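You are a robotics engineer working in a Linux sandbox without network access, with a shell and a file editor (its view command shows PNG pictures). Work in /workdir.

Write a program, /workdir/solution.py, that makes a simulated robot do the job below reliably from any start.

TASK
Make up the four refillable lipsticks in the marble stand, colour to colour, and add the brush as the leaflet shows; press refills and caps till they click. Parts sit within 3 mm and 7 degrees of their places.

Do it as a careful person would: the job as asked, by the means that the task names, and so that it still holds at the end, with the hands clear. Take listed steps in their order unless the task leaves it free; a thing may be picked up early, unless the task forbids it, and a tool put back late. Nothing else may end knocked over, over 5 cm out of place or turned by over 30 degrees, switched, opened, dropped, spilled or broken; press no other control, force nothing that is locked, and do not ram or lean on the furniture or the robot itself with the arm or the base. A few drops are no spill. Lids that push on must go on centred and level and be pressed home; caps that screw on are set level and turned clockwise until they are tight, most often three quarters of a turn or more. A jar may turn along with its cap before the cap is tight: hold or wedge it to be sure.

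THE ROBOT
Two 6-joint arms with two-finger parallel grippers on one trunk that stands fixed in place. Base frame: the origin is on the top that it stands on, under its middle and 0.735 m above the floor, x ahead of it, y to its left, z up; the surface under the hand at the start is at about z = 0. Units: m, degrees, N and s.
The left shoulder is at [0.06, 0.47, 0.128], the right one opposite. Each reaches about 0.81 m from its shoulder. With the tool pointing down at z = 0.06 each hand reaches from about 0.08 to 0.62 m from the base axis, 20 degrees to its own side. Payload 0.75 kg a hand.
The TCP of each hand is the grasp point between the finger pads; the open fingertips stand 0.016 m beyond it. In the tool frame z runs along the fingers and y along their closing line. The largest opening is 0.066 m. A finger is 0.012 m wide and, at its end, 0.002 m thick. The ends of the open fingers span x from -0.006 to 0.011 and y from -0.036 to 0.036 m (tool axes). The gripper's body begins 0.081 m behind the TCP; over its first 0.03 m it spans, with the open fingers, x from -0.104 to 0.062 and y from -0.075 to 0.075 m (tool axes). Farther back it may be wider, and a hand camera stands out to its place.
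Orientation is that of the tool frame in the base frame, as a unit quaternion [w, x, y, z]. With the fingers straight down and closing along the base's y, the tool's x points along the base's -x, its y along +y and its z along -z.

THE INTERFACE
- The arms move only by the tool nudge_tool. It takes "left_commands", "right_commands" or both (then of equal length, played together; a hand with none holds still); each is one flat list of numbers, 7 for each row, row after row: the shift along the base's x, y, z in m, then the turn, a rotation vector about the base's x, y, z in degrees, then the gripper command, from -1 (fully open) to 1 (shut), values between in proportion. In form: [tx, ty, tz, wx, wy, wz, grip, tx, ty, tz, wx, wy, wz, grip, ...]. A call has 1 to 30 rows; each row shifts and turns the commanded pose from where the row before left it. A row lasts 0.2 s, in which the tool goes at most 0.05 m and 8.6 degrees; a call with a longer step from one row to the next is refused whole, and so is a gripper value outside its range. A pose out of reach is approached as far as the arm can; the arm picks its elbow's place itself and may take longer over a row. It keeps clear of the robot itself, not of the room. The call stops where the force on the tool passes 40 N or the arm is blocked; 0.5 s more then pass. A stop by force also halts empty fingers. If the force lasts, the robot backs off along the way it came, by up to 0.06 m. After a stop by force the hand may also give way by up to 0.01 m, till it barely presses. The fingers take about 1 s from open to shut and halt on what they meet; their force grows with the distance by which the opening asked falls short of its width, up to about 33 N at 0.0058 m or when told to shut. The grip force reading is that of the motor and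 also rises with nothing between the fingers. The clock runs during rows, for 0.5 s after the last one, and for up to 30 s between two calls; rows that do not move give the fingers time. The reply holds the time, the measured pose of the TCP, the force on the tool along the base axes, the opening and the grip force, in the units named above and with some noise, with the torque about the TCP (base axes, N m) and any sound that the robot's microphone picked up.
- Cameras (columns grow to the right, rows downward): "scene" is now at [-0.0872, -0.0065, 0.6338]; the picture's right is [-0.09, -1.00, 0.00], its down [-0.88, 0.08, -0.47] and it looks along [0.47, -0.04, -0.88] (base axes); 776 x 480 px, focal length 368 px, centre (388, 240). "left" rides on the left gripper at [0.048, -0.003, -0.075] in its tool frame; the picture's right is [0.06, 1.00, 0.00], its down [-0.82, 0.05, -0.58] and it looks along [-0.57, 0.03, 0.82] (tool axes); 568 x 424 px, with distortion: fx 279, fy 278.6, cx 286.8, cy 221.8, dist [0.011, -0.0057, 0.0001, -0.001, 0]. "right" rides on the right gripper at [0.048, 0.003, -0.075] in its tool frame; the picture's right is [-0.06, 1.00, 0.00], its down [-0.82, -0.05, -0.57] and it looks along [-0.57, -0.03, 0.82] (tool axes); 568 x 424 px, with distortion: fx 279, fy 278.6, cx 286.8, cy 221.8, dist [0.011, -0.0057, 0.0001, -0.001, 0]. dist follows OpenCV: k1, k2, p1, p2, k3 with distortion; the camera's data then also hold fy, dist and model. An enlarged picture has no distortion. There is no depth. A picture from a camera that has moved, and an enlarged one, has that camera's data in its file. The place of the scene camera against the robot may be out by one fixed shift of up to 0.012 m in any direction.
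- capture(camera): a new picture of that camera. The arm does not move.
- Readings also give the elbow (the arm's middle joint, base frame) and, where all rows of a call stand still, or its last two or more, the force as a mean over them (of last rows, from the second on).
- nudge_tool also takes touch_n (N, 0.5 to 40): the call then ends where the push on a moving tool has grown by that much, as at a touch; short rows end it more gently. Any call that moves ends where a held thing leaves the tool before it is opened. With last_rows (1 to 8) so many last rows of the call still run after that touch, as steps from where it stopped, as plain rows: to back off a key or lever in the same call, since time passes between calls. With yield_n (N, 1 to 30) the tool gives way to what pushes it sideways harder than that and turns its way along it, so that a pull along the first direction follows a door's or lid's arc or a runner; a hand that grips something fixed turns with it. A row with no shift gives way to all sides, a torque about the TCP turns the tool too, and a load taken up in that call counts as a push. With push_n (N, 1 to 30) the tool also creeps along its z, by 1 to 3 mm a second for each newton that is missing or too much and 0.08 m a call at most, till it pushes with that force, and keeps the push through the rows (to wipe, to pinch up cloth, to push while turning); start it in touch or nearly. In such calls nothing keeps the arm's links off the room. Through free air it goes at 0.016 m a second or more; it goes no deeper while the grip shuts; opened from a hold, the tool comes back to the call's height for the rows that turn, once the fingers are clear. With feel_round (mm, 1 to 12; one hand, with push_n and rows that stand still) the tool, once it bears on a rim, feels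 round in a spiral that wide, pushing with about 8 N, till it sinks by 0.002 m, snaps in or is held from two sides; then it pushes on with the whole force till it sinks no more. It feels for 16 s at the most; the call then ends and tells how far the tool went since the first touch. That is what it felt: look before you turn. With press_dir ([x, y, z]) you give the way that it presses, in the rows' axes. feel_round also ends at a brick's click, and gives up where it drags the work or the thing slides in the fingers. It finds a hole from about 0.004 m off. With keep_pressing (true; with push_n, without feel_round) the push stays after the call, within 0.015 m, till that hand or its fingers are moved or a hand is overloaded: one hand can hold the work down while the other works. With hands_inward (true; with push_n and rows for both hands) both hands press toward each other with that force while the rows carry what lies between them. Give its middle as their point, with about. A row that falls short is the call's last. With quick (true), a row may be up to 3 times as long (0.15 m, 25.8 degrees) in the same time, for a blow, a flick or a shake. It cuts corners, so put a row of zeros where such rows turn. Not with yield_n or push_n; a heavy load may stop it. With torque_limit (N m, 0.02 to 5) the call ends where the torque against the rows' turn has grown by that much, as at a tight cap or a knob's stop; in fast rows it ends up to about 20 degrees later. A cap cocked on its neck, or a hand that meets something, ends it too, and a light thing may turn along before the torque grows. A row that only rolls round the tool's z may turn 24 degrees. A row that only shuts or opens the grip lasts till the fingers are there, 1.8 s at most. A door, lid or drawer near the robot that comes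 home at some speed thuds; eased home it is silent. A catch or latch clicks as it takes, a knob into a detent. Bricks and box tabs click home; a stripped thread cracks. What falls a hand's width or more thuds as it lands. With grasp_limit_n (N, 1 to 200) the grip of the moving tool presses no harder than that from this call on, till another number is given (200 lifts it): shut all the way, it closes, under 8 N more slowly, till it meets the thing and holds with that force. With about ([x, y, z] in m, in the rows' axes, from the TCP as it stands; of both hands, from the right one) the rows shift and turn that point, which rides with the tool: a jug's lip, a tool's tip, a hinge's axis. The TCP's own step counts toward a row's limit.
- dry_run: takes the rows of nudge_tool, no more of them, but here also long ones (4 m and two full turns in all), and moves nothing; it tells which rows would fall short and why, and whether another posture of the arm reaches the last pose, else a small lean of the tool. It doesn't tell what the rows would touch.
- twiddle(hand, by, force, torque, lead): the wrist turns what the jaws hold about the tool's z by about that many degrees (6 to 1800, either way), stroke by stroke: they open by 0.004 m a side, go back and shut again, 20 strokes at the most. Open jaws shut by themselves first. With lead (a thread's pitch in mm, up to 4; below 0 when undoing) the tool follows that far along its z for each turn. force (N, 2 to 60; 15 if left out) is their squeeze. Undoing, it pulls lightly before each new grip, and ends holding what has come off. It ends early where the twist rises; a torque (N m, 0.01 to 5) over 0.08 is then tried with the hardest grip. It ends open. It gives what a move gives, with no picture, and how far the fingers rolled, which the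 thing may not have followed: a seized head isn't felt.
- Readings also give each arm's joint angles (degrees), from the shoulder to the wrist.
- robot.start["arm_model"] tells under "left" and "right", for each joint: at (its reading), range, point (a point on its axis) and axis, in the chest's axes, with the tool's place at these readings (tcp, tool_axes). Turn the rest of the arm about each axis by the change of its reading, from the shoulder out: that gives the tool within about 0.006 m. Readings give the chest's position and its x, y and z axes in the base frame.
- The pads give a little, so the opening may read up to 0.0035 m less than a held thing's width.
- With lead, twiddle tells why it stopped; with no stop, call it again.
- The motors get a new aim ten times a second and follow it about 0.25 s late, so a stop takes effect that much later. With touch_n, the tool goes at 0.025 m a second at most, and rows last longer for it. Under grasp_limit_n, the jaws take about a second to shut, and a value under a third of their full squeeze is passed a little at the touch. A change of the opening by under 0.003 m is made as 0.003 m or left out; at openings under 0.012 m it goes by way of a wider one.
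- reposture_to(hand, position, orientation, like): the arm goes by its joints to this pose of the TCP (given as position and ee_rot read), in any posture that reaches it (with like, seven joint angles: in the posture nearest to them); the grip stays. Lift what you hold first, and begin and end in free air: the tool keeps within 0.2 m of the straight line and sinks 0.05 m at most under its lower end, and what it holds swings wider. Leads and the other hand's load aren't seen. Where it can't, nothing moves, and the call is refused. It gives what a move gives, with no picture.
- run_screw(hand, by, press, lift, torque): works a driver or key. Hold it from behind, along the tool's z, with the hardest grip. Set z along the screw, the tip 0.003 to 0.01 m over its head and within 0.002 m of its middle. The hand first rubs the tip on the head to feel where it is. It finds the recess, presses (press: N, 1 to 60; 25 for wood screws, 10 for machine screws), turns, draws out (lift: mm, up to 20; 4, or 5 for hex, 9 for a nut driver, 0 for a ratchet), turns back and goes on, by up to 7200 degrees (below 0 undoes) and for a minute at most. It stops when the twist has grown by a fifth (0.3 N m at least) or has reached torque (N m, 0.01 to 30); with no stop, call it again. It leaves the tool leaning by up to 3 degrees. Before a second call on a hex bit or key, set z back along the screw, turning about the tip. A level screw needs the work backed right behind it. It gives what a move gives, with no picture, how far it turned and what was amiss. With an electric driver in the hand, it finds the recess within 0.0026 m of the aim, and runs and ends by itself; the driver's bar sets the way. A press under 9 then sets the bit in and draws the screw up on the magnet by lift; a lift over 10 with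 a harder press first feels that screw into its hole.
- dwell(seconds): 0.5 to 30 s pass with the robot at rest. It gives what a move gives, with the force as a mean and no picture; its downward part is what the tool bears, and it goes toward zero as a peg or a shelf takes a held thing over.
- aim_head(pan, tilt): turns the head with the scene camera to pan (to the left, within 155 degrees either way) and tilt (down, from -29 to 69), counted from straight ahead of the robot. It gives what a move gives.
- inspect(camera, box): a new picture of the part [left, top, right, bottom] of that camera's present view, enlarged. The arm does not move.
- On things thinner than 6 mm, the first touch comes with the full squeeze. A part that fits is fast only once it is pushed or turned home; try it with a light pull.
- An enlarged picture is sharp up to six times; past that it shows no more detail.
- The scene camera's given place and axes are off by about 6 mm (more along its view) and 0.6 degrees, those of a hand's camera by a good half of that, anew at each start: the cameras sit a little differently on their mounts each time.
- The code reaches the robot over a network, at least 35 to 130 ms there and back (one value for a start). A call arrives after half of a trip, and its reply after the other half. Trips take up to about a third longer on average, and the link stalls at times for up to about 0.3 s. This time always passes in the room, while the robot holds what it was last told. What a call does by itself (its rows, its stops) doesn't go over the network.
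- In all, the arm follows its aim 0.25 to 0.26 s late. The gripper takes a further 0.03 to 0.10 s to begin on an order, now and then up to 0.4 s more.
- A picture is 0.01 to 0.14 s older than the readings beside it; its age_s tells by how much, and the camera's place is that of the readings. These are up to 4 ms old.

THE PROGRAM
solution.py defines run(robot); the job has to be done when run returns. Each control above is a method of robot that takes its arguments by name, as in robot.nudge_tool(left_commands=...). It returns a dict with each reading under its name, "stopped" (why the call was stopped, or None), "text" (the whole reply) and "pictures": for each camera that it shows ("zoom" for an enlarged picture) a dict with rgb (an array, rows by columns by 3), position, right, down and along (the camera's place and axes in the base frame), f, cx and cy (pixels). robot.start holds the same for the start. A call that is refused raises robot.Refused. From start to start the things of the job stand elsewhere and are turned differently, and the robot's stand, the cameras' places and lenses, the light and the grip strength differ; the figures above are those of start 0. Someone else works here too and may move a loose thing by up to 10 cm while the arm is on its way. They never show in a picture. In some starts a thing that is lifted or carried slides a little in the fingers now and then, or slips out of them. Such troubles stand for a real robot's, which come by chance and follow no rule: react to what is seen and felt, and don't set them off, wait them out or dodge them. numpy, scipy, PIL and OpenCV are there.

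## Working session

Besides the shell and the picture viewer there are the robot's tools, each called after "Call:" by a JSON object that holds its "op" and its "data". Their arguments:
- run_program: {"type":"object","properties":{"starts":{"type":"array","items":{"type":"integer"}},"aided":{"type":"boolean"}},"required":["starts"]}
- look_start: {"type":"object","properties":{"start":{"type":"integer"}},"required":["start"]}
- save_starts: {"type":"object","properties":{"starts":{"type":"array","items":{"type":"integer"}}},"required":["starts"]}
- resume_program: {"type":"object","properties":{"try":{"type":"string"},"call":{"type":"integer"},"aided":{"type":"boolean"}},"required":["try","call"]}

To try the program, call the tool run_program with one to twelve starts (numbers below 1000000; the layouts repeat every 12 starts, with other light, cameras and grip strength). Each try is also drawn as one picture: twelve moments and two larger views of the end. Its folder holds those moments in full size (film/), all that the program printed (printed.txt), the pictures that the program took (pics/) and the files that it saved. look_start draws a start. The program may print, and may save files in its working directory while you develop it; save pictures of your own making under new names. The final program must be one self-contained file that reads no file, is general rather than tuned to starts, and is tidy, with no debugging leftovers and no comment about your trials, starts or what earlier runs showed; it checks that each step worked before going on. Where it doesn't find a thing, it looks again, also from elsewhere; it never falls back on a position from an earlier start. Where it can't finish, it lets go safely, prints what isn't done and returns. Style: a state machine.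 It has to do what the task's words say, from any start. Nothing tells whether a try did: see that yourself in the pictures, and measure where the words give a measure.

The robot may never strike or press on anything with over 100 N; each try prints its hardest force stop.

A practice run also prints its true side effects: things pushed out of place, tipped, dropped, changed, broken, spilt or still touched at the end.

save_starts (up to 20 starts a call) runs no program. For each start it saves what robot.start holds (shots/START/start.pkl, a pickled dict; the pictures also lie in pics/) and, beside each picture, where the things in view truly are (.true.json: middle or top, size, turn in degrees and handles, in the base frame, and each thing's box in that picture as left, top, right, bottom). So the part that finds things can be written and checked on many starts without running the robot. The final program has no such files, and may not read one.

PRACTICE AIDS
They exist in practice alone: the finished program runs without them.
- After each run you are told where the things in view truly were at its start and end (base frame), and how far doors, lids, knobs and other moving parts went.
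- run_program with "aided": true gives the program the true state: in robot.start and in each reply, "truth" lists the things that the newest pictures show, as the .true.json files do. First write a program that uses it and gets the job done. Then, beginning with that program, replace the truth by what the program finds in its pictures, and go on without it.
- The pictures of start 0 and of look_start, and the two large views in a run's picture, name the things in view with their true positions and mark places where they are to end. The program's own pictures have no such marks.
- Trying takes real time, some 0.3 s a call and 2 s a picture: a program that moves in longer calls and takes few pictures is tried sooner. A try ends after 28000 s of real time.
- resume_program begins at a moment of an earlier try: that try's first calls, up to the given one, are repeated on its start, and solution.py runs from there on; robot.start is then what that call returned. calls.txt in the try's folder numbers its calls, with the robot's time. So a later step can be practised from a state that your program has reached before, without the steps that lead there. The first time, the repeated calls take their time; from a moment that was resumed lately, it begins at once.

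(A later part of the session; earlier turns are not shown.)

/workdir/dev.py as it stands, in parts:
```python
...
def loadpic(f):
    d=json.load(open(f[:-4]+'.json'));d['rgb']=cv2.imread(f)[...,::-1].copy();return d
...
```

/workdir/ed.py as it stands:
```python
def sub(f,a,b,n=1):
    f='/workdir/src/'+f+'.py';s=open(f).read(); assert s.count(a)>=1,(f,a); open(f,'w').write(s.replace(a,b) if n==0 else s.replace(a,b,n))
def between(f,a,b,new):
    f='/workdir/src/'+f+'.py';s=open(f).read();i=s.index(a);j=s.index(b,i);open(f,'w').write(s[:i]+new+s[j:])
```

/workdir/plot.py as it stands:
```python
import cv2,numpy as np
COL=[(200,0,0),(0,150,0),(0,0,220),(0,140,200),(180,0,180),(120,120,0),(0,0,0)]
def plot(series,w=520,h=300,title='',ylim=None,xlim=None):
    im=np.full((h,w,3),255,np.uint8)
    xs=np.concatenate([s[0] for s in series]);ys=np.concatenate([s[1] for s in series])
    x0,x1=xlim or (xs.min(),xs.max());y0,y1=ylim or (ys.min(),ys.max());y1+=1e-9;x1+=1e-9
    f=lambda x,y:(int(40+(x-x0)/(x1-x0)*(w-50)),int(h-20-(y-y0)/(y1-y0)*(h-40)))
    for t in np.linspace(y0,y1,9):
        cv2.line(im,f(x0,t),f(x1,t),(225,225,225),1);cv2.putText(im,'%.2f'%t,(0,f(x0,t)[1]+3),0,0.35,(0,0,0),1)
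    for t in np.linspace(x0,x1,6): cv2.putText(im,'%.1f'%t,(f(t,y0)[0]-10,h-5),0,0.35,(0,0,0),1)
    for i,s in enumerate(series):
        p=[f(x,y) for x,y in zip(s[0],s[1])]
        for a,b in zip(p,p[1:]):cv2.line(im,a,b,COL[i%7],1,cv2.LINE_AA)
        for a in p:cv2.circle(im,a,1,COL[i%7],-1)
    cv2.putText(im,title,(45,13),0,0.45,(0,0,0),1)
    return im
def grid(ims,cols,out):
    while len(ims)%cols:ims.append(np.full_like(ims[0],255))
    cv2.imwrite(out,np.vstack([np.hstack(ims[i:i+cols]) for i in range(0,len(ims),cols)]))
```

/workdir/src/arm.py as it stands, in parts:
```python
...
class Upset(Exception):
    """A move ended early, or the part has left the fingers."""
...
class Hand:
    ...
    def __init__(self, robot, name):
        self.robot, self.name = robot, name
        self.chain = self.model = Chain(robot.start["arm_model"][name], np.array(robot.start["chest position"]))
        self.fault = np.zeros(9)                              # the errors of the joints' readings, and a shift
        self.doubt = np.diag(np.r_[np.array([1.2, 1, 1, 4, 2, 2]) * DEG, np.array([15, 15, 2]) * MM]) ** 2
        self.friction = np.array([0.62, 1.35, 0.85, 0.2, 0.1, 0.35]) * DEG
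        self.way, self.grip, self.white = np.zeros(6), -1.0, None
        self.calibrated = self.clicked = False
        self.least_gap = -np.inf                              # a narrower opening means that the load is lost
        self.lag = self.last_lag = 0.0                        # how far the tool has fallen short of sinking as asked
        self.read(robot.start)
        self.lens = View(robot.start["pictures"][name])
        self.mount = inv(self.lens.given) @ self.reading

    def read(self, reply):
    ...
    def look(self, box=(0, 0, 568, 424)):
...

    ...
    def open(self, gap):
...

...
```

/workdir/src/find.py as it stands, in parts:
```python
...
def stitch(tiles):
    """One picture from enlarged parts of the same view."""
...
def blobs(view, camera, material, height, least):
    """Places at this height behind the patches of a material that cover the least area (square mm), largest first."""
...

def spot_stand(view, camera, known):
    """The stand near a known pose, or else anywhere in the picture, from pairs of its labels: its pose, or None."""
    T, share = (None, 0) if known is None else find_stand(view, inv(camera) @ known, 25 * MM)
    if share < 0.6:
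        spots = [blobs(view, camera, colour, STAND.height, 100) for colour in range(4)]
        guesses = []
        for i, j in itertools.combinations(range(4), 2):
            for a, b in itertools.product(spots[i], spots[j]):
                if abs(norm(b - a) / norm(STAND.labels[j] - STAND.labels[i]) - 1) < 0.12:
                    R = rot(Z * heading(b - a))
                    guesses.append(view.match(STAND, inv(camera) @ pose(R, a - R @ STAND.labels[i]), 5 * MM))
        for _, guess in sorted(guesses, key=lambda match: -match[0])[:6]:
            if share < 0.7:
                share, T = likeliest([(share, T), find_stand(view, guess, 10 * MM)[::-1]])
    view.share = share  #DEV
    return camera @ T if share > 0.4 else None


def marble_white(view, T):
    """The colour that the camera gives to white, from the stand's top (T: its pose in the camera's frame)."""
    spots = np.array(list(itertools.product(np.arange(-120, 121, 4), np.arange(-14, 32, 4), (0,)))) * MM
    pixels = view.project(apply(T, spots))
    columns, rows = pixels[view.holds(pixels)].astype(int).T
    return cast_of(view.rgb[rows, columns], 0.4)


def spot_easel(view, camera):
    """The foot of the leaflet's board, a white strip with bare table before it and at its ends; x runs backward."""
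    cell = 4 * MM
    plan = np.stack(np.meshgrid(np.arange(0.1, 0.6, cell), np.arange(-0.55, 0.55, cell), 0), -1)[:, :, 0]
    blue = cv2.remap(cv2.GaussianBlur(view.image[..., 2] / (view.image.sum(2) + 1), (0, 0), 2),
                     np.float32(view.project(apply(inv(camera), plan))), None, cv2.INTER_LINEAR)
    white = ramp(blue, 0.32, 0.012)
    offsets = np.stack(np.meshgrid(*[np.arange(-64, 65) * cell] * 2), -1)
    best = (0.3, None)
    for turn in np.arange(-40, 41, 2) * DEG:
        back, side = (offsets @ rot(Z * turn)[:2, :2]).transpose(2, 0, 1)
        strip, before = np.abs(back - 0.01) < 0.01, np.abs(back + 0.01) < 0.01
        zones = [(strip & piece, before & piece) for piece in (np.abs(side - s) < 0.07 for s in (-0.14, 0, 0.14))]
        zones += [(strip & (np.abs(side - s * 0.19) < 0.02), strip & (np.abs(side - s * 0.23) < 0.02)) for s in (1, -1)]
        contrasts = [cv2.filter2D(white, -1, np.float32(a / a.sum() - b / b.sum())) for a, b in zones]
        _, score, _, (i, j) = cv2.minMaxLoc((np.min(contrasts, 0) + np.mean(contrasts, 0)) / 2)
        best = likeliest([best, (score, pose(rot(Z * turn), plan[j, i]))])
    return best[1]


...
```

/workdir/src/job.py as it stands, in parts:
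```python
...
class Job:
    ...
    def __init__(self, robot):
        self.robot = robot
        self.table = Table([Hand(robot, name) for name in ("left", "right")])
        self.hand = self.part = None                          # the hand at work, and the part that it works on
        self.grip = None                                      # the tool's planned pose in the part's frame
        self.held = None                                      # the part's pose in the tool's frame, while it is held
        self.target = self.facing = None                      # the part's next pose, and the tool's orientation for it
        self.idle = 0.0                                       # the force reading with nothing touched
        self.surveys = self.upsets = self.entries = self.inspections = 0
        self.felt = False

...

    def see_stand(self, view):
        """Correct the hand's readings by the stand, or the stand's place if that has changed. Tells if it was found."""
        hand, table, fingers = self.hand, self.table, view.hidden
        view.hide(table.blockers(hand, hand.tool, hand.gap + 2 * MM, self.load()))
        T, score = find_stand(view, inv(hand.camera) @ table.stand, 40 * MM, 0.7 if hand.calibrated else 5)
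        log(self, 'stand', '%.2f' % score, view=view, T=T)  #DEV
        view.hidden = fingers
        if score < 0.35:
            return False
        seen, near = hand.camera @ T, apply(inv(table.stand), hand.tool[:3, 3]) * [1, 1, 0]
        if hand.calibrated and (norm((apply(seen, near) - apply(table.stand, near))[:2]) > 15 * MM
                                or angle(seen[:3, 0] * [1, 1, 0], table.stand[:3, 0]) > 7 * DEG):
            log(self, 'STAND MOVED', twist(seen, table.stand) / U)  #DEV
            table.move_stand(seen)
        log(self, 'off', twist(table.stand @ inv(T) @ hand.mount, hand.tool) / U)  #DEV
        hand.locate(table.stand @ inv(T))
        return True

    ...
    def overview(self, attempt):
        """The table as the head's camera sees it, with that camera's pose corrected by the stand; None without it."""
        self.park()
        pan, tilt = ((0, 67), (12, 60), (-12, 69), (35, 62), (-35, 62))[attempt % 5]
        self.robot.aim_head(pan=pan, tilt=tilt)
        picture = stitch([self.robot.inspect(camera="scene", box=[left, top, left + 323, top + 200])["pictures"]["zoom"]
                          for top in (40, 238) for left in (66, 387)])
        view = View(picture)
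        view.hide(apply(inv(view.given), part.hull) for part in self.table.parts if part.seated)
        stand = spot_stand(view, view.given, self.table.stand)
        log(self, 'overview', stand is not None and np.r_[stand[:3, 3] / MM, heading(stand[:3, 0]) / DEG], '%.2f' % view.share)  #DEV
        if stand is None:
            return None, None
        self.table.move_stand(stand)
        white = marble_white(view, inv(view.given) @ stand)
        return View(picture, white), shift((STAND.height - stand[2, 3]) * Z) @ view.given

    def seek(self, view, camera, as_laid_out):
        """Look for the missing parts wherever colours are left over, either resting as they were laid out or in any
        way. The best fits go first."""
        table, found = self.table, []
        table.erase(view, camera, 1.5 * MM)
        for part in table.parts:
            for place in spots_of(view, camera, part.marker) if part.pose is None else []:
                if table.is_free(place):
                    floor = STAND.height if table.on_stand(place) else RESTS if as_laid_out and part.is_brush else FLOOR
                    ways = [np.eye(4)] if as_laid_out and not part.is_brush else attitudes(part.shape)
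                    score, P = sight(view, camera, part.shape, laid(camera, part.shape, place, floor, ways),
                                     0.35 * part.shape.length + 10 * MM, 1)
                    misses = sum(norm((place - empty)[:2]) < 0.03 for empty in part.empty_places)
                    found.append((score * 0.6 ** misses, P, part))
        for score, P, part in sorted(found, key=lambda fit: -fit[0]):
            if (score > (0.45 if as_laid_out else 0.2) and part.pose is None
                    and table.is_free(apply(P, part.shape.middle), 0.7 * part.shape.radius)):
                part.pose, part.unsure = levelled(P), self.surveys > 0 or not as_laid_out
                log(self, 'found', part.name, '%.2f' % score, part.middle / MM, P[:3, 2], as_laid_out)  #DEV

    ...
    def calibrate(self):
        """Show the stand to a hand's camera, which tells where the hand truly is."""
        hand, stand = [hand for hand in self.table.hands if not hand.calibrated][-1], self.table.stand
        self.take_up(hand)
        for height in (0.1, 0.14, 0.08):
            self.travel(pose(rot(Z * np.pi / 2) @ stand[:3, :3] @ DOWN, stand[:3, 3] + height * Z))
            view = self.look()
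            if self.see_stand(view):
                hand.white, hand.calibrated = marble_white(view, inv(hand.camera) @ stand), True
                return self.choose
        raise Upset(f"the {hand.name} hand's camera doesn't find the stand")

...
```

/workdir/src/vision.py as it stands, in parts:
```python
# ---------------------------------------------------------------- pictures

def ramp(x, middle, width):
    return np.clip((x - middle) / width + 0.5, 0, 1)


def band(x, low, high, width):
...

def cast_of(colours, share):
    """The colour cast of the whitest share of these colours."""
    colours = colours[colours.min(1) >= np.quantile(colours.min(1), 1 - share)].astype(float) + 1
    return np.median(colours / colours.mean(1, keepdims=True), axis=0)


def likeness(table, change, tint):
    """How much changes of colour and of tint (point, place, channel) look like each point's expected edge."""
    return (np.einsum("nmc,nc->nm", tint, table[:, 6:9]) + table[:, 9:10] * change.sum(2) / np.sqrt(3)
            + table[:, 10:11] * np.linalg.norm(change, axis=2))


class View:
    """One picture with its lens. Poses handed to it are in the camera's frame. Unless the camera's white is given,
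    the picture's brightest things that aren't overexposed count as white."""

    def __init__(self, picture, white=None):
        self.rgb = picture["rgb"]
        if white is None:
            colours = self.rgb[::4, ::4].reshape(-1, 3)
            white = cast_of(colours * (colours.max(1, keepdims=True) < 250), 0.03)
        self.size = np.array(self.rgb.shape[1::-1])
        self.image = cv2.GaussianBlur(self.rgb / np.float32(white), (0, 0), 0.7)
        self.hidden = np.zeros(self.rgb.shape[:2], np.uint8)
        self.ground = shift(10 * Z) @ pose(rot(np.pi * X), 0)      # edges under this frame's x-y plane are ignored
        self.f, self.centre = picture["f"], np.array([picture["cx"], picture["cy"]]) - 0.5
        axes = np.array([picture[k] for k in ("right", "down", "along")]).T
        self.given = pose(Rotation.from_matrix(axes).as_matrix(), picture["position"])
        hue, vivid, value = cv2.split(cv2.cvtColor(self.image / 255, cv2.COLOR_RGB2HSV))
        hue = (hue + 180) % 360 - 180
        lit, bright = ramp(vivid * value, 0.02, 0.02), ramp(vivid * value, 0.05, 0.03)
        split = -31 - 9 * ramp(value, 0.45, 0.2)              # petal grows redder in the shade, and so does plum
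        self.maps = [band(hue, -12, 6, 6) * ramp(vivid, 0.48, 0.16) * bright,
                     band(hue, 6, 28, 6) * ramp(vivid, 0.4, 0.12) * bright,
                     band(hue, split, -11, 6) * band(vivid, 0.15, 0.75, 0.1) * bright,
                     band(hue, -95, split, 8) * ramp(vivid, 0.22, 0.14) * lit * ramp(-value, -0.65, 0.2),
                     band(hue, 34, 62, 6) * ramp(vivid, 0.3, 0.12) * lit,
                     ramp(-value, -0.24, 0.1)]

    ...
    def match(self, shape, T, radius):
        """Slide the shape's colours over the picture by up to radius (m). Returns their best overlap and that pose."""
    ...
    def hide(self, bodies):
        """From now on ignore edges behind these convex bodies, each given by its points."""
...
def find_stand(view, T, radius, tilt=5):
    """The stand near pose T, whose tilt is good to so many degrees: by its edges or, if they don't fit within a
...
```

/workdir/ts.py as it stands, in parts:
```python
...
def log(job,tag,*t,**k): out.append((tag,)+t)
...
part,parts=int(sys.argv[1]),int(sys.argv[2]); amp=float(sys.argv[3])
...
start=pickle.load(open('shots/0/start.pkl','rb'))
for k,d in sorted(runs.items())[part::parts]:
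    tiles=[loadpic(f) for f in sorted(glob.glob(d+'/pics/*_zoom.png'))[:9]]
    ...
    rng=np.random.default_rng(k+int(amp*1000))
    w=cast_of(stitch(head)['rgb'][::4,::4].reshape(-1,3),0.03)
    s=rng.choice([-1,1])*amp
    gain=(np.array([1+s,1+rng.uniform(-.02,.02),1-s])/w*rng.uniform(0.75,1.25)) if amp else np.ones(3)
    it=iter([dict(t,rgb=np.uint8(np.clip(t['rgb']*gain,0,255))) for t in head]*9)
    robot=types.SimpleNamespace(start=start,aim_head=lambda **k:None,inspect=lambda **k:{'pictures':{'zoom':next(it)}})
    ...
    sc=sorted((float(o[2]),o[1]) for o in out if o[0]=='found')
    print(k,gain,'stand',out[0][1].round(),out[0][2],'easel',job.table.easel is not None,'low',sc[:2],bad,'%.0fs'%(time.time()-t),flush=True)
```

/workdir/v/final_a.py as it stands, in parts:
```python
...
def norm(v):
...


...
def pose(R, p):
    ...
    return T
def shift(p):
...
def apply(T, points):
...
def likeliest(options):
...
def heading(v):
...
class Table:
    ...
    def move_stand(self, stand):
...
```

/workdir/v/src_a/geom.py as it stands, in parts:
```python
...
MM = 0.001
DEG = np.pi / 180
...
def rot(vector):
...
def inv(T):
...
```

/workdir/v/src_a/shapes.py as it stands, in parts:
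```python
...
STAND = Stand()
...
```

```bash
cd /workdir; tail -3 v/b.txt; export OMP_NUM_THREADS=1; cat > bri.py <<'EOF'
from dev import *
runs={}
for d in sorted(glob.glob('runs/0[12][0-9]_start*')):
    if int(d[5:8]) in (18,19,20,21,29): runs[int(d.split('start')[1])]=d
rows=[]
for k,d in sorted(runs.items()):
    tiles=[loadpic(f) for f in sorted(glob.glob(d+'/pics/*_zoom.png'))[:9]]
    head=[t for t in tiles if t['position'][2]>0.55][:4]
    rgb=stitch(head)['rgb']
    wood=np.median(rgb[280:340,600:950].reshape(-1,3),0)
    rows.append((wood.mean(),k,wood,(rgb.max(2)>=250).mean()))
for r in sorted(rows,key=lambda r:r[0]): print('%d wood %s sat %.2f'%r[1:],end=' | ')
EOF
python3 bri.py
```

```text
35 [0.83 0.95 1.06] stand [132. -15.  34. -74.] 0.79 easel True low [(0.6, 'petal case'), (0.77, 'plum case')] [] 31s
37 [0.97 0.89 0.83] stand [ 158.  -27.   29. -112.] 0.79 easel True low [(0.6, 'petal case'), (0.71, 'plum case')] [] 23s
39 [1.28 1.19 1.11] stand [134.  -6.  22. -86.] 0.77 easel False low [(0.7, 'plum case'), (0.74, 'plum refill')] ['petal case missing', 'plum cap missing'] 38s
15 wood [144. 138. 133.] sat 0.00 | 37 wood [160. 149. 133.] sat 0.00 | 9 wood [169. 150. 127.] sat 0.00 | 32 wood [165. 153. 140.] sat 0.00 | 35 wood [158. 153. 147.] sat 0.00 | 13 wood [160. 156. 145.] sat 0.00 | 1 wood [169. 156. 139.] sat 0.00 | 8 wood [170. 157. 138.] sat 0.00 | 27 wood [165. 156. 144.] sat 0.00 | 12 wood [176. 155. 138.] sat 0.00 | 31 wood [164. 158. 148.] sat 0.00 | 3 wood [174. 160. 142.] sat 0.00 | 7 wood [184. 164. 140.] sat 0.00 | 33 wood [162. 161. 165.] sat 0.00 | 36 wood [168. 163. 158.] sat 0.00 | 6 wood [178. 166. 146.] sat 0.00 | 25 wood [181. 164. 146.] sat 0.00 | 42 wood [190. 165. 139.] sat 0.00 | 0 wood [181. 170. 148.] sat 0.00 | 2 wood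 [164. 168. 167.] sat 0.00 | 4 wood [165. 168. 167.] sat 0.00 | 24 wood [185. 169. 150.] sat 0.00 | 20 wood [193. 170. 142.] sat 0.00 | 5 wood [187. 171. 148.] sat 0.00 | 29 wood [185. 169. 153.] sat 0.00 | 19 wood [186. 176. 160.] sat 0.00 | 16 wood [176. 177. 170.] sat 0.00 | 28 wood [171. 176. 176.] sat 0.00 | 39 wood [191. 175. 159.] sat 0.00 | 43 wood [174. 173. 179.] sat 0.00 | 17 wood [193. 176. 159.] sat 0.00 | 41 wood [195. 176. 157.] sat 0.00 | 23 wood [171. 181. 184.] sat 0.00 | 38 wood [189. 184. 178.] sat 0.00 | 40 wood [187. 186. 185.] sat 0.00 | 18 wood [198. 190. 182.] sat 0.00 | 30 wood [196. 192. 190.] sat 0.00 | 26 wood [195. 194. 195.] sat 0.00 | 14 wood [195. 198. 205.] sat 0.00 | 34 wood [208. 208. 210.] sat 0.00 | 21 wood [218. 214. 202.] sat 0.12 | 22 wood [214. 211. 213.] sat 0.02 | 
```

```bash
cd /workdir && python3 - <<'EOF'
from ed import sub
sub('vision', '''    """The colour cast of the whitest share of these colours."""
    colours = colours[colours.min(1) >= np.quantile(colours.min(1), 1 - share)].astype(float) + 1
''', '''    """The colour cast of the whitest share of those of these colours that aren't overexposed."""
    usable = colours.max(1) < 250
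    colours = colours[usable] if usable.sum() > 30 else colours
    colours = colours[colours.min(1) >= np.quantile(colours.min(1), 1 - share)].astype(float) + 1
''')
sub('vision', '''    the picture's brightest things that aren't overexposed count as white."""''', '''    the picture's brightest things count as white."""''')
sub('vision', '''        if white is None:
            colours = self.rgb[::4, ::4].reshape(-1, 3)
            white = cast_of(colours * (colours.max(1, keepdims=True) < 250), 0.03)
''', '''        white = cast_of(self.rgb[::4, ::4].reshape(-1, 3), 0.01) if white is None else white
''')
EOF
cat > wb3.py <<'EOF'
from dev import *
runs={}
for d in sorted(glob.glob('runs/0[12][0-9]_start*')):
    if int(d[5:8]) in (18,19,20,21,29): runs[int(d.split('start')[1])]=d
for k,d in sorted(runs.items())[int(sys.argv[1])::2]:
    tiles=[loadpic(f) for f in sorted(glob.glob(d+'/pics/*_zoom.png'))[:9]]
    P=stitch([t for t in tiles if t['position'][2]>0.55][:4]); rgb=P['rgb']
    v=View(P); S=spot_stand(v,v.given,None); T=inv(v.given)@S
    w=marble_white(v,T); s='%2d %.2f rough %s marble %s'%(k,v.share,cast_of(rgb[::4,::4].reshape(-1,3),0.01),w)
    wood=np.median(rgb[280:340,600:950].reshape(-1,3),0).mean()
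    for c in (-0.06,0.06):
        g=np.array([1+c,1,1-c])/w*222/wood
        Q=dict(P,rgb=np.uint8(np.clip(rgb*g,0,255))); v=View(Q); S2=spot_stand(v,v.given,None)
        s+=' | %.2f %s %s %s'%(v.share,'ok' if S2 is not None and norm((S2-S)[:2,3])<0.01 else 'BAD',cast_of(Q['rgb'][::4,::4].reshape(-1,3),0.01),marble_white(v,T))
    print(s,flush=True)
EOF
export OMP_NUM_THREADS=1; (python3 wb3.py 0 > v/a.txt 2>&1 &) ; timeout 570 python3 wb3.py 1 > v/b.txt 2>&1; sleep 15; sort -n v/a.txt v/b.txt
```

```text
 0 0.77 rough [1.02 1.01 0.97] marble [1.   1.01 0.99] | 0.61 ok [1.   1.01 0.99] [0.96 1.   1.04] | 0.73 ok [1.02 1.   0.98] [1.08 1.   0.93]
 1 0.78 rough [1.03 1.   0.98] marble [1.01 1.   0.99] | 0.63 ok [1.01 1.01 0.98] [0.96 1.   1.04] | 0.76 ok [1.02 1.   0.98] [1.08 1.   0.92]
 2 0.80 rough [0.99 1.01 1.  ] marble [0.98 1.01 1.02] | 0.66 ok [0.99 1.01 1.  ] [0.95 1.   1.05] | 0.81 ok [1.02 1.   0.98] [1.07 1.   0.93]
 3 0.76 rough [1.02 1.   0.98] marble [1.01 1.   0.99] | 0.43 ok [1.   1.01 0.98] [0.96 1.   1.04] | 0.69 ok [1.02 1.   0.98] [1.08 1.   0.93]
 4 0.73 rough [0.99 1.   1.  ] marble [0.98 1.   1.02] | 0.59 ok [0.99 1.01 1.  ] [0.94 1.   1.06] | 0.81 ok [1.02 1.   0.98] [1.06 1.   0.94]
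 5 0.80 rough [1.03 1.   0.96] marble [1.03 1.   0.97] | 0.47 ok [1.01 1.01 0.98] [0.96 1.   1.04] | 0.69 ok [1.04 1.   0.96] [1.08 1.   0.92]
 6 0.77 rough [1.02 1.   0.98] marble [1.01 1.   0.99] | 0.57 ok [1.   1.01 0.99] [0.96 1.   1.04] | 0.72 ok [1.02 1.   0.98] [1.07 1.   0.93]
 7 0.81 rough [1.05 1.   0.95] marble [1.04 1.   0.96] | 0.65 ok [1.01 1.01 0.98] [0.96 1.   1.04] | 0.74 ok [1.02 1.   0.98] [1.08 1.   0.92]
 8 0.80 rough [1.03 1.   0.97] marble [1.02 1.   0.98] | 0.60 ok [1.   1.01 0.99] [0.95 1.   1.05] | 0.72 ok [1.02 1.   0.98] [1.07 1.   0.93]
 9 0.77 rough [1.05 1.   0.95] marble [1.04 1.   0.96] | 0.54 ok [1.01 1.01 0.98] [0.96 1.   1.04] | 0.73 ok [1.03 1.   0.97] [1.08 1.   0.92]
12 0.79 rough [1.04 0.98 0.98] marble [1.03 0.98 0.99] | 0.59 ok [1.01 1.01 0.98] [0.96 1.   1.04] | 0.77 ok [1.03 1.   0.97] [1.08 1.   0.92]
13 0.79 rough [0.97 1.01 1.03] marble [0.95 1.   1.04] | 0.53 ok [1.01 1.01 0.98] [0.95 1.   1.05] | 0.79 ok [1.02 1.   0.98] [1.07 1.   0.93]
14 0.68 rough [0.99 0.99 1.02] marble [0.97 0.99 1.03] | 0.49 ok [0.98 1.01 1.02] [0.94 1.   1.06] | 0.80 ok [1.03 1.   0.97] [1.06 1.   0.94]
15 0.77 rough [0.97 0.99 1.04] marble [0.95 0.99 1.06] | 0.46 ok [1.01 1.01 0.98] [0.95 1.   1.05] | 0.77 ok [1.02 1.   0.98] [1.07 1.   0.93]
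16 0.79 rough [1.01 1.01 0.98] marble [1.   1.01 0.99] | 0.55 ok [0.99 1.01 1.  ] [0.94 1.   1.06] | 0.81 ok [1.03 1.   0.97] [1.06 1.   0.94]
17 0.80 rough [1.04 0.99 0.97] marble [1.03 0.99 0.98] | 0.23 BAD [1.   1.01 0.99] [0.96 1.   1.04] | 0.74 ok [1.03 1.   0.97] [1.08 1.   0.93]
18 0.75 rough [1.01 0.99 0.99] marble [1.   0.99 1.01] | 0.51 ok [0.98 1.01 1.01] [0.95 1.   1.05] | 0.76 ok [1.03 1.   0.97] [1.07 1.   0.93]
19 0.78 rough [1.01 1.   0.99] marble [0.99 1.   1.  ] | 0.57 ok [1.   1.01 0.99] [0.95 1.   1.05] | 0.76 ok [1.02 1.   0.98] [1.07 1.   0.93]
20 0.80 rough [1.07 1.   0.93] marble [1.06 1.   0.94] | 0.64 ok [1.   1.01 0.98] [0.96 1.   1.04] | 0.72 ok [1.03 1.   0.97] [1.08 1.   0.92]
21 0.76 rough [0.98 1.01 1.01] marble [0.98 1.   1.01] | 0.19 BAD [0.99 1.01 1.  ] [0.95 1.   1.05] | 0.73 ok [1.02 1.   0.98] [1.06 1.   0.94]
22 0.75 rough [1.   0.99 1.01] marble [0.99 0.98 1.03] | 0.52 ok [0.99 1.01 1.  ] [0.95 1.   1.06] | 0.79 ok [1.03 1.   0.97] [1.06 1.   0.94]
23 0.75 rough [0.96 1.01 1.04] marble [0.94 1.01 1.05] | 0.51 ok [0.99 1.01 1.  ] [0.95 1.   1.05] | 0.76 ok [1.02 1.   0.98] [1.07 1.   0.93]
24 0.80 rough [1.02 0.99 0.99] marble [1.01 0.99 1.  ] | 0.54 ok [1.01 1.01 0.98] [0.96 1.   1.04] | 0.72 ok [1.03 1.   0.97] [1.07 1.   0.93]
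25 0.78 rough [1.03 0.99 0.98] marble [1.02 0.99 0.99] | 0.51 ok [1.01 1.01 0.98] [0.96 1.   1.04] | 0.77 ok [1.04 1.   0.96] [1.08 1.   0.92]
26 0.76 rough [1.   0.99 1.01] marble [0.99 0.99 1.02] | 0.54 ok [0.99 1.01 1.  ] [0.95 1.   1.05] | 0.78 ok [1.03 1.   0.97] [1.07 1.   0.93]
27 0.75 rough [1.   1.   1.01] marble [0.98 0.99 1.03] | 0.47 ok [1.01 1.01 0.98] [0.96 1.   1.05] | 0.74 ok [1.02 1.   0.98] [1.07 1.   0.93]
28 0.77 rough [0.99 1.01 1.01] marble [0.97 1.   1.03] | 0.57 ok [0.99 1.01 1.  ] [0.94 1.   1.06] | 0.81 ok [1.03 1.   0.97] [1.06 1.   0.94]
29 0.77 rough [1.03 0.99 0.98] marble [1.01 0.99 1.  ] | 0.57 ok [1.   1.01 0.99] [0.96 1.   1.04] | 0.77 ok [1.02 1.   0.98] [1.08 1.   0.93]
30 0.80 rough [1.02 1.   0.99] marble [1.01 0.99 1.  ] | 0.63 ok [0.99 1.01 1.  ] [0.95 1.   1.05] | 0.78 ok [1.03 1.   0.98] [1.07 1.   0.93]
31 0.76 rough [0.99 1.   1.02] marble [0.97 1.   1.03] | 0.53 ok [1.   1.01 0.99] [0.95 1.   1.05] | 0.75 ok [1.02 1.   0.98] [1.07 1.   0.93]
32 0.80 rough [1.01 0.99 0.99] marble [1.   0.99 1.01] | 0.54 ok [1.   1.01 0.99] [0.96 1.   1.05] | 0.80 ok [1.03 1.   0.98] [1.08 1.   0.93]
33 0.73 rough [1.   0.99 1.01] marble [0.98 0.99 1.03] | 0.52 ok [0.99 1.01 1.  ] [0.95 1.   1.05] | 0.81 ok [1.02 1.   0.98] [1.07 1.   0.93]
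34 0.71 rough [1.   1.   1.01] marble [0.99 0.99 1.02] | 0.53 ok [0.98 1.01 1.02] [0.94 1.   1.06] | 0.80 ok [1.03 1.   0.97] [1.06 1.   0.94]
35 0.81 rough [1.03 1.   0.97] marble [1.02 1.   0.98] | 0.67 ok [0.99 1.01 1.  ] [0.95 1.   1.05] | 0.80 ok [1.03 1.   0.97] [1.07 1.   0.93]
36 0.70 rough [0.97 0.99 1.04] marble [0.96 0.99 1.06] | 0.16 BAD [1.   1.01 0.99] [0.95 1.   1.06] | 0.77 ok [1.03 1.   0.98] [1.06 1.   0.94]
37 0.79 rough [1.01 1.   0.99] marble [1. 1. 1.] | 0.56 ok [1.01 1.01 0.98] [0.96 1.   1.04] | 0.80 ok [1.03 1.   0.98] [1.08 1.   0.93]
38 0.80 rough [1.02 1.   0.98] marble [1.01 1.   0.99] | 0.62 ok [0.99 1.01 1.  ] [0.95 1.   1.05] | 0.80 ok [1.03 1.   0.97] [1.07 1.   0.93]
39 0.74 rough [1.02 0.99 0.98] marble [1.01 0.99 1.  ] | 0.41 ok [1.   1.01 0.99] [0.96 1.   1.05] | 0.74 ok [1.03 1.   0.98] [1.07 1.   0.93]
40 0.79 rough [1. 1. 1.] marble [0.99 1.   1.01] | 0.50 ok [0.99 1.01 1.  ] [0.94 1.   1.06] | 0.80 ok [1.03 1.   0.97] [1.06 1.   0.94]
41 0.76 rough [1.03 0.99 0.97] marble [1.03 0.99 0.98] | 0.48 ok [1.   1.01 0.99] [0.96 1.   1.04] | 0.77 ok [1.03 1.   0.98] [1.08 1.   0.93]
42 0.82 rough [1.07 1.   0.94] marble [1.06 0.99 0.95] | 0.66 ok [1.   1.01 0.99] [0.96 1.   1.04] | 0.68 ok [1.02 1.   0.98] [1.08 1.   0.92]
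43 0.77 rough [1.   0.98 1.02] marble [0.98 0.98 1.04] | 0.49 ok [0.99 1.01 1.  ] [0.95 1.   1.05] | 0.78 ok [1.02 1.   0.98] [1.07 1.   0.94]
```

```bash
cd /workdir && python3 - <<'EOF'
from ed import sub, between
between('vision', 'def cast_of(colours, share):', 'def likeness(', '')
between('vision', '    """One picture with its lens.', '        self.size = np.array(self.rgb.shape', '''    """One picture with its lens and its camera's white. Poses handed to it are in the camera's frame."""

    def __init__(self, picture, white=(1, 1, 1)):
        self.rgb = picture["rgb"]
''')
sub('vision', '''# ---------------------------------------------------------------- pictures

''', '''# ---------------------------------------------------------------- pictures

WHITES = ((1, 1, 1), (0.95, 1, 1.05), (1.05, 1, 0.95))        # tried on a camera whose colour cast isn't known yet


''')
sub('find', '''    return cast_of(view.rgb[rows, columns], 0.4)
''', '''    colours = view.rgb[rows, columns] + 1.0
    unclipped = colours.max(1) < 250
    colours = colours[unclipped] if unclipped.sum() > 30 else colours
    colours = colours[colours.min(1) >= np.percentile(colours.min(1), 60)]
    return np.median(colours / colours.mean(1, keepdims=True), axis=0)
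''')
between('find', 'def spot_stand(', 'def marble_white(', '''def spot_stand(view, camera, known):
    """The stand near a known pose, or else anywhere, from pairs of its labels: how well it fits, and its pose."""
    back, guesses = inv(camera), []
    T, share = (back, 0) if known is None else find_stand(view, back @ known, 25 * MM)
    if share < 0.6:
        spots = [blobs(view, camera, colour, STAND.height, 100) for colour in range(4)]
        for i, j in itertools.combinations(range(4), 2):
            for a, b in itertools.product(spots[i], spots[j]):
                if abs(norm(b - a) / norm(STAND.labels[j] - STAND.labels[i]) - 1) < 0.12:
                    R = rot(Z * heading(b - a))
                    guesses.append(view.match(STAND, back @ pose(R, a - R @ STAND.labels[i]), 5 * MM))
    for _, guess in sorted(guesses, key=lambda match: -match[0])[:4]:
        if share < 0.6:
            share, T = likeliest([(share, T), find_stand(view, guess, 10 * MM)[::-1]])
    return share, camera @ T


''')
sub('arm', '''self.way, self.grip, self.white = np.zeros(6), -1.0, None''', '''self.way, self.grip, self.white = np.zeros(6), -1.0, WHITES[0]''')
between('job', '''        view = View(picture)
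''', '''    def seek(self''', '''        share, stand = 0, None
        for white in dict.fromkeys([self.head_white, *WHITES]):
            if share < 0.6:
                view = View(picture, white)
                view.hide(apply(inv(view.given), part.hull) for part in self.table.parts if part.seated)
                share, stand = likeliest([(share, stand), spot_stand(view, view.given, self.table.stand)])
        log(self, 'overview', stand is not None and np.r_[stand[:3, 3] / MM, heading(stand[:3, 0]) / DEG], '%.2f' % share)  #DEV
        if share < 0.4:
            return None, None
        self.table.move_stand(stand)
        self.head_white = marble_white(view, inv(view.given) @ stand)
        return View(picture, self.head_white), shift((STAND.height - stand[2, 3]) * Z) @ view.given

''')
sub('find', '''    return np.median(colours / colours.mean(1, keepdims=True), axis=0)
''', '''    return tuple(np.median(colours / colours.mean(1, keepdims=True), axis=0))
''')
sub('job', '''        self.surveys = self.upsets''', '''        self.head_white = WHITES[0]
        self.surveys = self.upsets''')
sub('job', '''    def see_stand(self, view):''', '''    def see_stand(self, view, least=0.35):''')
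sub('job', '''        if score < 0.35:
            return False
        seen, near''', '''        if score < least:
            return False
        seen, near''')
between('job', '''            view = self.look()
            if self.see_stand(view):
                hand.white''', '''        raise Upset(f"the {hand.name} hand's camera''', '''            for white in WHITES:
                hand.white = white
                view = self.look()
                if self.see_stand(view, 0.45):
                    hand.white, hand.calibrated = marble_white(view, inv(hand.camera) @ stand), True
                    return self.choose
''')
EOF
python3 - <<'EOF'
s=open('/workdir/ts.py').read()
a=s.index("    w=cast_of(");b=s.index("    it=iter(")
s=s[:a]+'''    P=stitch(head); rgb=P['rgb']; wood=np.median(rgb[280:340,600:950].reshape(-1,3),0).mean()
    c=rgb[::4,::4].reshape(-1,3)+1.0; c=c[c.min(1)>=np.percentile(c.min(1),97)]; w=np.median(c/c.mean(1,keepdims=True),0)*[0.985,1,1.015]
    gain=np.array([1+amp,1,1-amp])/w*float(sys.argv[4])/wood if amp else np.ones(3)
'''+s[b:]
s=s.replace("sorted(runs.items())[part::parts]","sorted(runs.items(),key=lambda kd:kd[0] not in (17,21,36,22,39,14))[part::parts]")
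open('/workdir/ts.py','w').write(s)
EOF
export OMP_NUM_THREADS=1; (timeout 560 python3 ts.py 0 2 -0.07 222 > v/a.txt 2>&1 &) ; timeout 560 python3 ts.py 1 2 -0.07 222 > v/b.txt 2>&1; sleep 5; sort -n v/a.txt v/b.txt | cut -c1-200
```

```text
    rng=np.random.default_rng(k+int(amp*1000))
    rng=np.random.default_rng(k+int(amp*1000))
  File "/workdir/ts.py", line 14, in <module>
  File "/workdir/ts.py", line 14, in <module>
  File "numpy/random/_generator.pyx", line 5082, in numpy.random._generator.default_rng
  File "numpy/random/_generator.pyx", line 5082, in numpy.random._generator.default_rng
  File "numpy/random/_pcg64.pyx", line 123, in numpy.random._pcg64.PCG64.__init__
  File "numpy/random/_pcg64.pyx", line 123, in numpy.random._pcg64.PCG64.__init__
  File "numpy/random/bit_generator.pyx", line 140, in numpy.random.bit_generator._coerce_to_uint32_array
  File "numpy/random/bit_generator.pyx", line 140, in numpy.random.bit_generator._coerce_to_uint32_array
  File "numpy/random/bit_generator.pyx", line 315, in numpy.random.bit_generator.SeedSequence.__init__
  File "numpy/random/bit_generator.pyx", line 315, in numpy.random.bit_generator.SeedSequence.__init__
  File "numpy/random/bit_generator.pyx", line 389, in numpy.random.bit_generator.SeedSequence.get_assembled_entropy
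  File "numpy/random/bit_generator.pyx", line 389, in numpy.random.bit_generator.SeedSequence.get_assembled_entropy
  File "numpy/random/bit_generator.pyx", line 535, in numpy.random.bit_generator.BitGenerator.__init__
  File "numpy/random/bit_generator.pyx", line 535, in numpy.random.bit_generator.BitGenerator.__init__
  File "numpy/random/bit_generator.pyx", line 70, in numpy.random.bit_generator._int_to_uint32_array
  File "numpy/random/bit_generator.pyx", line 70, in numpy.random.bit_generator._int_to_uint32_array
Traceback (most recent call last):
Traceback (most recent call last):
ValueError: expected non-negative integer
ValueError: expected non-negative integer
```

```bash
cd /workdir && sed -i '/rng=np.random.default_rng/d' ts.py; export OMP_NUM_THREADS=1; (timeout 540 python3 ts.py 0 2 -0.07 222 > v/a.txt 2>&1 &) ; timeout 540 python3 ts.py 1 2 -0.07 222 > v/b.txt 2>&1; sleep 5; sort -n v/a.txt v/b.txt | cut -c1-200
```

```text
0 [1.24 1.32 1.45] stand [151. -16.  28. -98.] 0.64 easel False low [(0.65, 'ruby case'), (0.66, 'petal case')] [] 33s
1 [1.32 1.44 1.55] stand [ 164.  -17.   26. -111.] 0.65 easel True low [(0.59, 'brush'), (0.65, 'petal case')] ['ruby refill missing', 'plum cap missing', 'ruby cap missing', 'brush off 169'] 26s
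2 [1.27 1.33 1.4 ] stand [ 165.  -32.   27. -105.] 0.64 easel True low [(0.59, 'petal case'), (0.69, 'ruby case')] [] 31s
3 [1.29 1.4  1.51] stand [136.  -7.  38. -88.] 0.76 easel True low [(0.59, 'petal case'), (0.72, 'plum case')] ['plum cap missing', 'petal cap missing', 'coral cap missing', 'ruby cap missing'] 27s
4 [1.27 1.33 1.4 ] stand [ 95. -24.  35. -89.] 0.76 easel True low [(0.6, 'petal case'), (0.68, 'ruby case')] [] 31s
5 [1.21 1.31 1.44] stand [156. -44.  38. -76.] 0.79 easel True low [(0.64, 'plum case'), (0.65, 'petal case')] [] 25s
6 [1.26 1.35 1.47] stand [ 162.  -18.   40. -102.] 0.77 easel True low [(0.58, 'petal case'), (0.67, 'ruby case')] ['plum cap missing', 'petal cap missing', 'coral cap missing', 'ruby cap missing'] 34
7 [1.23 1.37 1.52] stand [ 161.  -32.   24. -117.] 0.68 easel True low [(0.64, 'petal case'), (0.74, 'plum cap')] [] 31s
8 [1.31 1.43 1.56] stand [ 169.  -39.   42. -104.] 0.62 easel True low [(0.57, 'petal case'), (0.69, 'ruby case')] [] 28s
9 [1.34 1.5  1.66] stand [130. -25.  33. -80.] 0.63 easel True low [(0.51, 'petal case'), (0.64, 'ruby case')] [] 22s
12 [1.28 1.45 1.54] stand [150.  -1.  27. -98.] 0.65 easel True low [(0.67, 'petal case'), (0.71, 'ruby case')] [] 24s
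13 [1.41 1.44 1.48] stand [ 145.  -25.   28. -112.] 0.77 easel True low [(0.59, 'brush'), (0.67, 'petal case')] ['ruby refill missing', 'plum cap missing', 'ruby cap missing', 'brush off 168'] 21s
14 [1.07 1.12 1.15] stand [ 158.  -28.   19. -105.] 0.67 easel True low [(0.56, 'petal case'), (0.65, 'ruby case')] [] 18s
15 [1.56 1.62 1.63] stand [124. -10.  34. -87.] 0.75 easel True low [(0.63, 'petal case'), (0.73, 'coral case')] [] 31s
16 [1.19 1.26 1.37] stand [ 99. -37.  24. -89.] 0.80 easel True low [(0.57, 'ruby case'), (0.61, 'petal case')] [] 30s
17 [1.15 1.27 1.37] stand [164. -22.  33. -76.] 0.82 easel True low [(0.54, 'petal case'), (0.63, 'plum case')] [] 24s
18 [1.09 1.18 1.24] stand [ 153.  -23.   23. -102.] 0.75 easel True low [(0.52, 'petal case'), (0.62, 'ruby case')] [] 20s
19 [1.2  1.27 1.35] stand [ 152.  -18.   34. -117.] 0.77 easel True low [(0.67, 'petal case'), (0.73, 'ruby refill')] [] 32s
20 [1.16 1.32 1.5 ] stand [ 165.  -27.   33. -104.] 0.68 easel True low [(0.61, 'petal case'), (0.7, 'plum cap')] [] 31s
21 [0.99 1.05 1.11] stand [133. -30.  24. -81.] 0.73 easel True low [(0.47, 'petal case'), (0.56, 'ruby case')] [] 29s
22 [0.99 1.06 1.09] stand [116. -19.  29. -85.] 0.75 easel True low [(0.59, 'petal case'), (0.69, 'ruby case')] [] 26s
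23 [1.23 1.23 1.26] stand [134. -20.  25. -74.] 0.75 easel True low [(0.54, 'petal case'), (0.73, 'plum cap')] [] 30s
24 [1.22 1.33 1.41] stand [147. -11.  24. -98.] 0.80 easel False low [(0.66, 'petal case'), (0.71, 'plum cap')] [] 36s
25 [1.24 1.37 1.46] stand [ 141.  -33.   28. -112.] 0.80 easel True low [(0.57, 'brush'), (0.64, 'ruby case')] ['ruby refill missing', 'plum cap missing', 'ruby cap missing', 'brush off 160'] 21s
26 [1.08 1.15 1.19] stand [ 151.  -35.   29. -104.] 0.78 easel True low [(0.51, 'petal case'), (0.62, 'ruby case')] [] 23s
27 [1.36 1.44 1.5 ] stand [128. -12.  46. -87.] 0.75 easel True low [(0.63, 'petal case'), (0.7, 'plum cap')] [] 39s
28 [1.22 1.27 1.33] stand [114. -34.  25. -89.] 0.79 easel True low [(0.59, 'ruby case'), (0.61, 'petal case')] [] 24s
29 [1.21 1.32 1.41] stand [171. -26.  33. -76.] 0.79 easel True low [(0.67, 'petal case'), (0.71, 'ruby case')] [] 26s
30 [1.07 1.16 1.23] stand [ 155.  -17.   32. -103.] 0.61 easel True low [(0.51, 'petal case'), (0.62, 'ruby case')] [] 21s
31 [1.36 1.42 1.47] stand [ 148.  -29.   34. -117.] 0.75 easel True low [(0.65, 'petal case'), (0.72, 'ruby case')] ['ruby refill missing', 'plum cap missing', 'ruby cap missing', 'brush missing'] 26s
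32 [1.36 1.46 1.54] stand [ 176.  -28.   34. -104.] 0.80 easel True low [(0.6, 'petal case'), (0.64, 'ruby case')] [] 23s
33 [1.29 1.38 1.42] stand [123. -25.  25. -80.] 0.76 easel True low [(0.6, 'petal case'), (0.63, 'ruby case')] [] 25s
34 [1.   1.07 1.12] stand [125. -27.  36. -85.] 0.72 easel True low [(0.58, 'petal case'), (0.69, 'ruby case')] [] 28s
35 [1.33 1.46 1.58] stand [132. -15.  34. -74.] 0.68 easel True low [(0.67, 'petal case'), (0.76, 'plum cap')] [] 32s
36 [1.32 1.38 1.38] stand [146.  -6.  40. -98.] 0.69 easel True low [(0.69, 'petal case'), (0.7, 'plum case')] ['coral case off 25'] 26s
37 [1.4  1.51 1.61] stand [ 158.  -27.   28. -112.] 0.61 easel True low [(0.57, 'brush'), (0.65, 'petal case')] ['ruby refill missing', 'plum cap missing', 'ruby cap missing', 'brush off 169'] 19s
38 [1.11 1.21 1.3 ] stand [ 159.  -21.   24. -105.] 0.63 easel True low [(0.53, 'petal case'), (0.63, 'ruby case')] [] 27s
39 [1.17 1.28 1.36] stand [134.  -6.  23. -86.] 0.72 easel True low [(0.64, 'petal case'), (0.66, 'plum cap')] [] 29s
```

```bash
cd /workdir && python3 - <<'EOF'
from ed import sub
sub('find', '''    blue = cv2.remap(cv2.GaussianBlur(view.image[..., 2] / (view.image.sum(2) + 1), (0, 0), 2),
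''', '''    image = np.minimum(view.image, view.image.max((0, 1)).min())                  # keeps overexposed things white
    blue = cv2.remap(cv2.GaussianBlur(image[..., 2] / (image.sum(2) + 1), (0, 0), 2),
''')
s=open('/workdir/ts.py').read()
s=s.replace("kd[0] not in (17,21,36,22,39,14))","kd[0] not in (1,3,6,13,25,31,37,0,24,21))").replace("'easel',job.table.easel is not None","'easel',job.table.easel is not None and (job.table.easel[:2,3]/MM).round()")
s=s.replace("[part::parts]:","[part:int(sys.argv[5]):parts]:")
open('/workdir/ts.py','w').write(s)
EOF
export OMP_NUM_THREADS=1; (timeout 250 python3 ts.py 0 2 -0.07 222 10 > v/a.txt 2>&1 &) ; timeout 250 python3 ts.py 1 2 -0.07 222 10 > v/b.txt 2>&1; sleep 10; sort -n v/a.txt v/b.txt | cut -c1-200
```

```text
0 [1.24 1.32 1.45] stand [151. -16.  28. -98.] 0.64 easel [436.  22.] low [(0.65, 'ruby case'), (0.66, 'petal case')] [] 25s
1 [1.32 1.44 1.55] stand [ 164.  -17.   26. -111.] 0.65 easel [428. -86.] low [(0.65, 'petal case'), (0.74, 'plum case')] [] 31s
3 [1.29 1.4  1.51] stand [136.  -7.  38. -88.] 0.76 easel [ 384. -122.] low [(0.59, 'petal case'), (0.71, 'plum cap')] [] 33s
6 [1.26 1.35 1.47] stand [ 162.  -18.   40. -102.] 0.77 easel [344.  54.] low [(0.58, 'petal case'), (0.67, 'ruby case')] [] 39s
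13 [1.41 1.44 1.48] stand [ 145.  -25.   28. -112.] 0.77 easel [404. -94.] low [(0.67, 'petal case'), (0.71, 'ruby case')] [] 31s
21 [0.99 1.05 1.11] stand [133. -30.  24. -81.] 0.73 easel [352. -98.] low [(0.47, 'petal case'), (0.56, 'ruby case')] [] 33s
24 [1.22 1.33 1.41] stand [147. -11.  24. -98.] 0.80 easel [428.  30.] low [(0.66, 'petal case'), (0.71, 'plum cap')] [] 36s
25 [1.24 1.37 1.46] stand [ 141.  -33.   28. -112.] 0.80 easel [ 404. -102.] low [(0.64, 'ruby case'), (0.67, 'petal case')] [] 28s
31 [1.36 1.42 1.47] stand [ 148.  -29.   34. -117.] 0.75 easel [364.  10.] low [(0.65, 'petal case'), (0.72, 'ruby case')] [] 27s
37 [1.4  1.51 1.61] stand [ 158.  -27.   28. -112.] 0.61 easel [420. -98.] low [(0.65, 'petal case'), (0.67, 'ruby case')] [] 21s
```

```bash
cd /workdir; export OMP_NUM_THREADS=1; (timeout 560 python3 ts.py 0 2 0 0 99 > v/a.txt 2>&1 &) ; timeout 560 python3 ts.py 1 2 0 0 99 > v/b.txt 2>&1; sleep 10; sort -n v/a.txt v/b.txt | cut -d']' -f2- | cut -c1-150
```

```text
 stand [151. -16.  28. -98.] 0.82 easel [436.  22.] low [(0.66, 'petal case'), (0.75, 'plum cap')] [] 25s
 stand [ 164.  -17.   27. -112.] 0.82 easel [428. -86.] low [(0.68, 'petal case'), (0.74, 'plum case')] [] 27s
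 stand [ 165.  -32.   27. -105.] 0.80 easel [312. -50.] low [(0.56, 'petal case'), (0.76, 'ruby case')] [] 25s
 stand [136.  -7.  38. -88.] 0.81 easel [ 384. -122.] low [(0.6, 'petal case'), (0.71, 'plum case')] [] 25s
 stand [ 95. -24.  35. -89.] 0.72 easel [340.  50.] low [(0.65, 'petal case'), (0.68, 'ruby case')] [] 22s
 stand [156. -44.  38. -76.] 0.76 easel [360.  -6.] low [(0.63, 'petal case'), (0.65, 'plum case')] [] 23s
 stand [ 162.  -18.   40. -102.] 0.81 easel [344.  50.] low [(0.54, 'petal case'), (0.71, 'ruby case')] [] 27s
 stand [ 161.  -32.   25. -117.] 0.77 easel [376.  10.] low [(0.68, 'petal case'), (0.73, 'plum case')] [] 25s
 stand [ 169.  -39.   42. -104.] 0.83 easel [372. -14.] low [(0.66, 'petal case'), (0.7, 'ruby case')] [] 27s
 stand [130. -25.  33. -80.] 0.74 easel [352. -94.] low [(0.49, 'petal case'), (0.72, 'ruby case')] [] 29s
 stand [150.  -1.  27. -98.] 0.83 easel [432.  38.] low [(0.62, 'petal case'), (0.73, 'plum case')] [] 26s
 stand [ 145.  -25.   29. -112.] 0.66 easel [408. -94.] low [(0.67, 'petal case'), (0.73, 'plum case')] [] 23s
 stand [ 158.  -28.   19. -105.] 0.80 easel [304. -42.] low [(0.59, 'petal case'), (0.66, 'ruby case')] [] 25s
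 stand [124. -10.  33. -87.] 0.79 easel [ 368. -122.] low [(0.65, 'petal case'), (0.75, 'plum case')] [] 34s
 stand [ 99. -37.  24. -89.] 0.84 easel [344.  38.] low [(0.59, 'ruby case'), (0.66, 'petal case')] [] 26s
 stand [164. -22.  33. -76.] 0.79 easel [364.  14.] low [(0.57, 'petal case'), (0.63, 'plum case')] [] 21s
 stand [ 153.  -23.   23. -102.] 0.77 easel [332.  46.] low [(0.56, 'petal case'), (0.64, 'ruby case')] [] 27s
 stand [ 152.  -18.   34. -117.] 0.81 easel [368.  22.] low [(0.69, 'petal case'), (0.75, 'plum case')] [] 31s
 stand [ 165.  -26.   33. -104.] 0.64 easel [368.  -2.] low [(0.57, 'petal case'), (0.72, 'plum case')] [] 35s
 stand [133. -30.  24. -81.] 0.72 easel [352. -98.] low [(0.47, 'petal case'), (0.58, 'ruby case')] [] 24s
 stand [116. -19.  29. -85.] 0.67 easel [300.   2.] low [(0.59, 'petal case'), (0.69, 'ruby case')] [] 27s
 stand [134. -20.  25. -74.] 0.81 easel [ 304. -106.] low [(0.58, 'petal case'), (0.71, 'ruby case')] [] 33s
 stand [147. -11.  24. -98.] 0.82 easel [428.  30.] low [(0.65, 'petal case'), (0.72, 'plum case')] [] 26s
 stand [ 141.  -32.   29. -112.] 0.83 easel [ 404. -102.] low [(0.65, 'petal case'), (0.67, 'plum case')] [] 24s
 stand [ 151.  -35.   29. -104.] 0.72 easel [296. -50.] low [(0.54, 'petal case'), (0.63, 'ruby case')] [] 29s
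 stand [128. -12.  45. -87.] 0.71 easel [ 372. -126.] low [(0.59, 'petal case'), (0.73, 'plum cap')] [] 31s
 stand [114. -34.  25. -89.] 0.72 easel [356.  42.] low [(0.63, 'ruby case'), (0.67, 'petal case')] [] 24s
 stand [171. -26.  32. -76.] 0.81 easel [372.  10.] low [(0.68, 'petal case'), (0.74, 'plum case')] [] 29s
 stand [ 155.  -17.   32. -103.] 0.83 easel [336.  50.] low [(0.56, 'petal case'), (0.65, 'ruby case')] [] 27s
 stand [ 148.  -29.   34. -118.] 0.67 easel [364.  10.] low [(0.68, 'petal case'), (0.73, 'plum case')] [] 23s
 stand [ 176.  -28.   34. -104.] 0.82 easel [380.   2.] low [(0.62, 'petal case'), (0.69, 'ruby case')] [] 25s
 stand [123. -25.  25. -80.] 0.65 easel [344. -94.] low [(0.63, 'petal case'), (0.66, 'ruby case')] [] 24s
 stand [125. -27.  36. -85.] 0.68 easel [308. -10.] low [(0.61, 'petal case'), (0.71, 'plum case')] [] 25s
 stand [132. -15.  34. -74.] 0.84 easel [304. -98.] low [(0.64, 'petal case'), (0.77, 'plum case')] [] 28s
 stand [145.  -5.  40. -98.] 0.75 easel [428.  34.] low [(0.66, 'petal case'), (0.71, 'plum case')] ['coral case off 25'] 30s
 stand [ 158.  -27.   29. -112.] 0.84 easel [420. -98.] low [(0.63, 'petal case'), (0.71, 'plum case')] [] 23s
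 stand [ 159.  -21.   24. -105.] 0.84 easel [304. -34.] low [(0.58, 'petal case'), (0.63, 'ruby case')] [] 26s
 stand [134.  -6.  22. -86.] 0.79 easel [ 384. -114.] low [(0.64, 'petal case'), (0.75, 'plum cap')] [] 20s
 stand [109. -26.  26. -89.] 0.80 easel [352.  46.] low [(0.66, 'petal case'), (0.66, 'ruby case')] [] 22s
 stand [164. -26.  36. -75.] 0.82 easel [364.  14.] low [(0.65, 'petal case'), (0.69, 'ruby case')] [] 22s
 stand [ 164.  -45.   41. -103.] 0.73 easel [344.  22.] low [(0.54, 'petal case'), (0.73, 'ruby case')] [] 25s
 stand [ 144.  -24.   32. -118.] 0.62 easel [356.  14.] low [(0.59, 'petal case'), (0.66, 'plum case')] [] 17s
```

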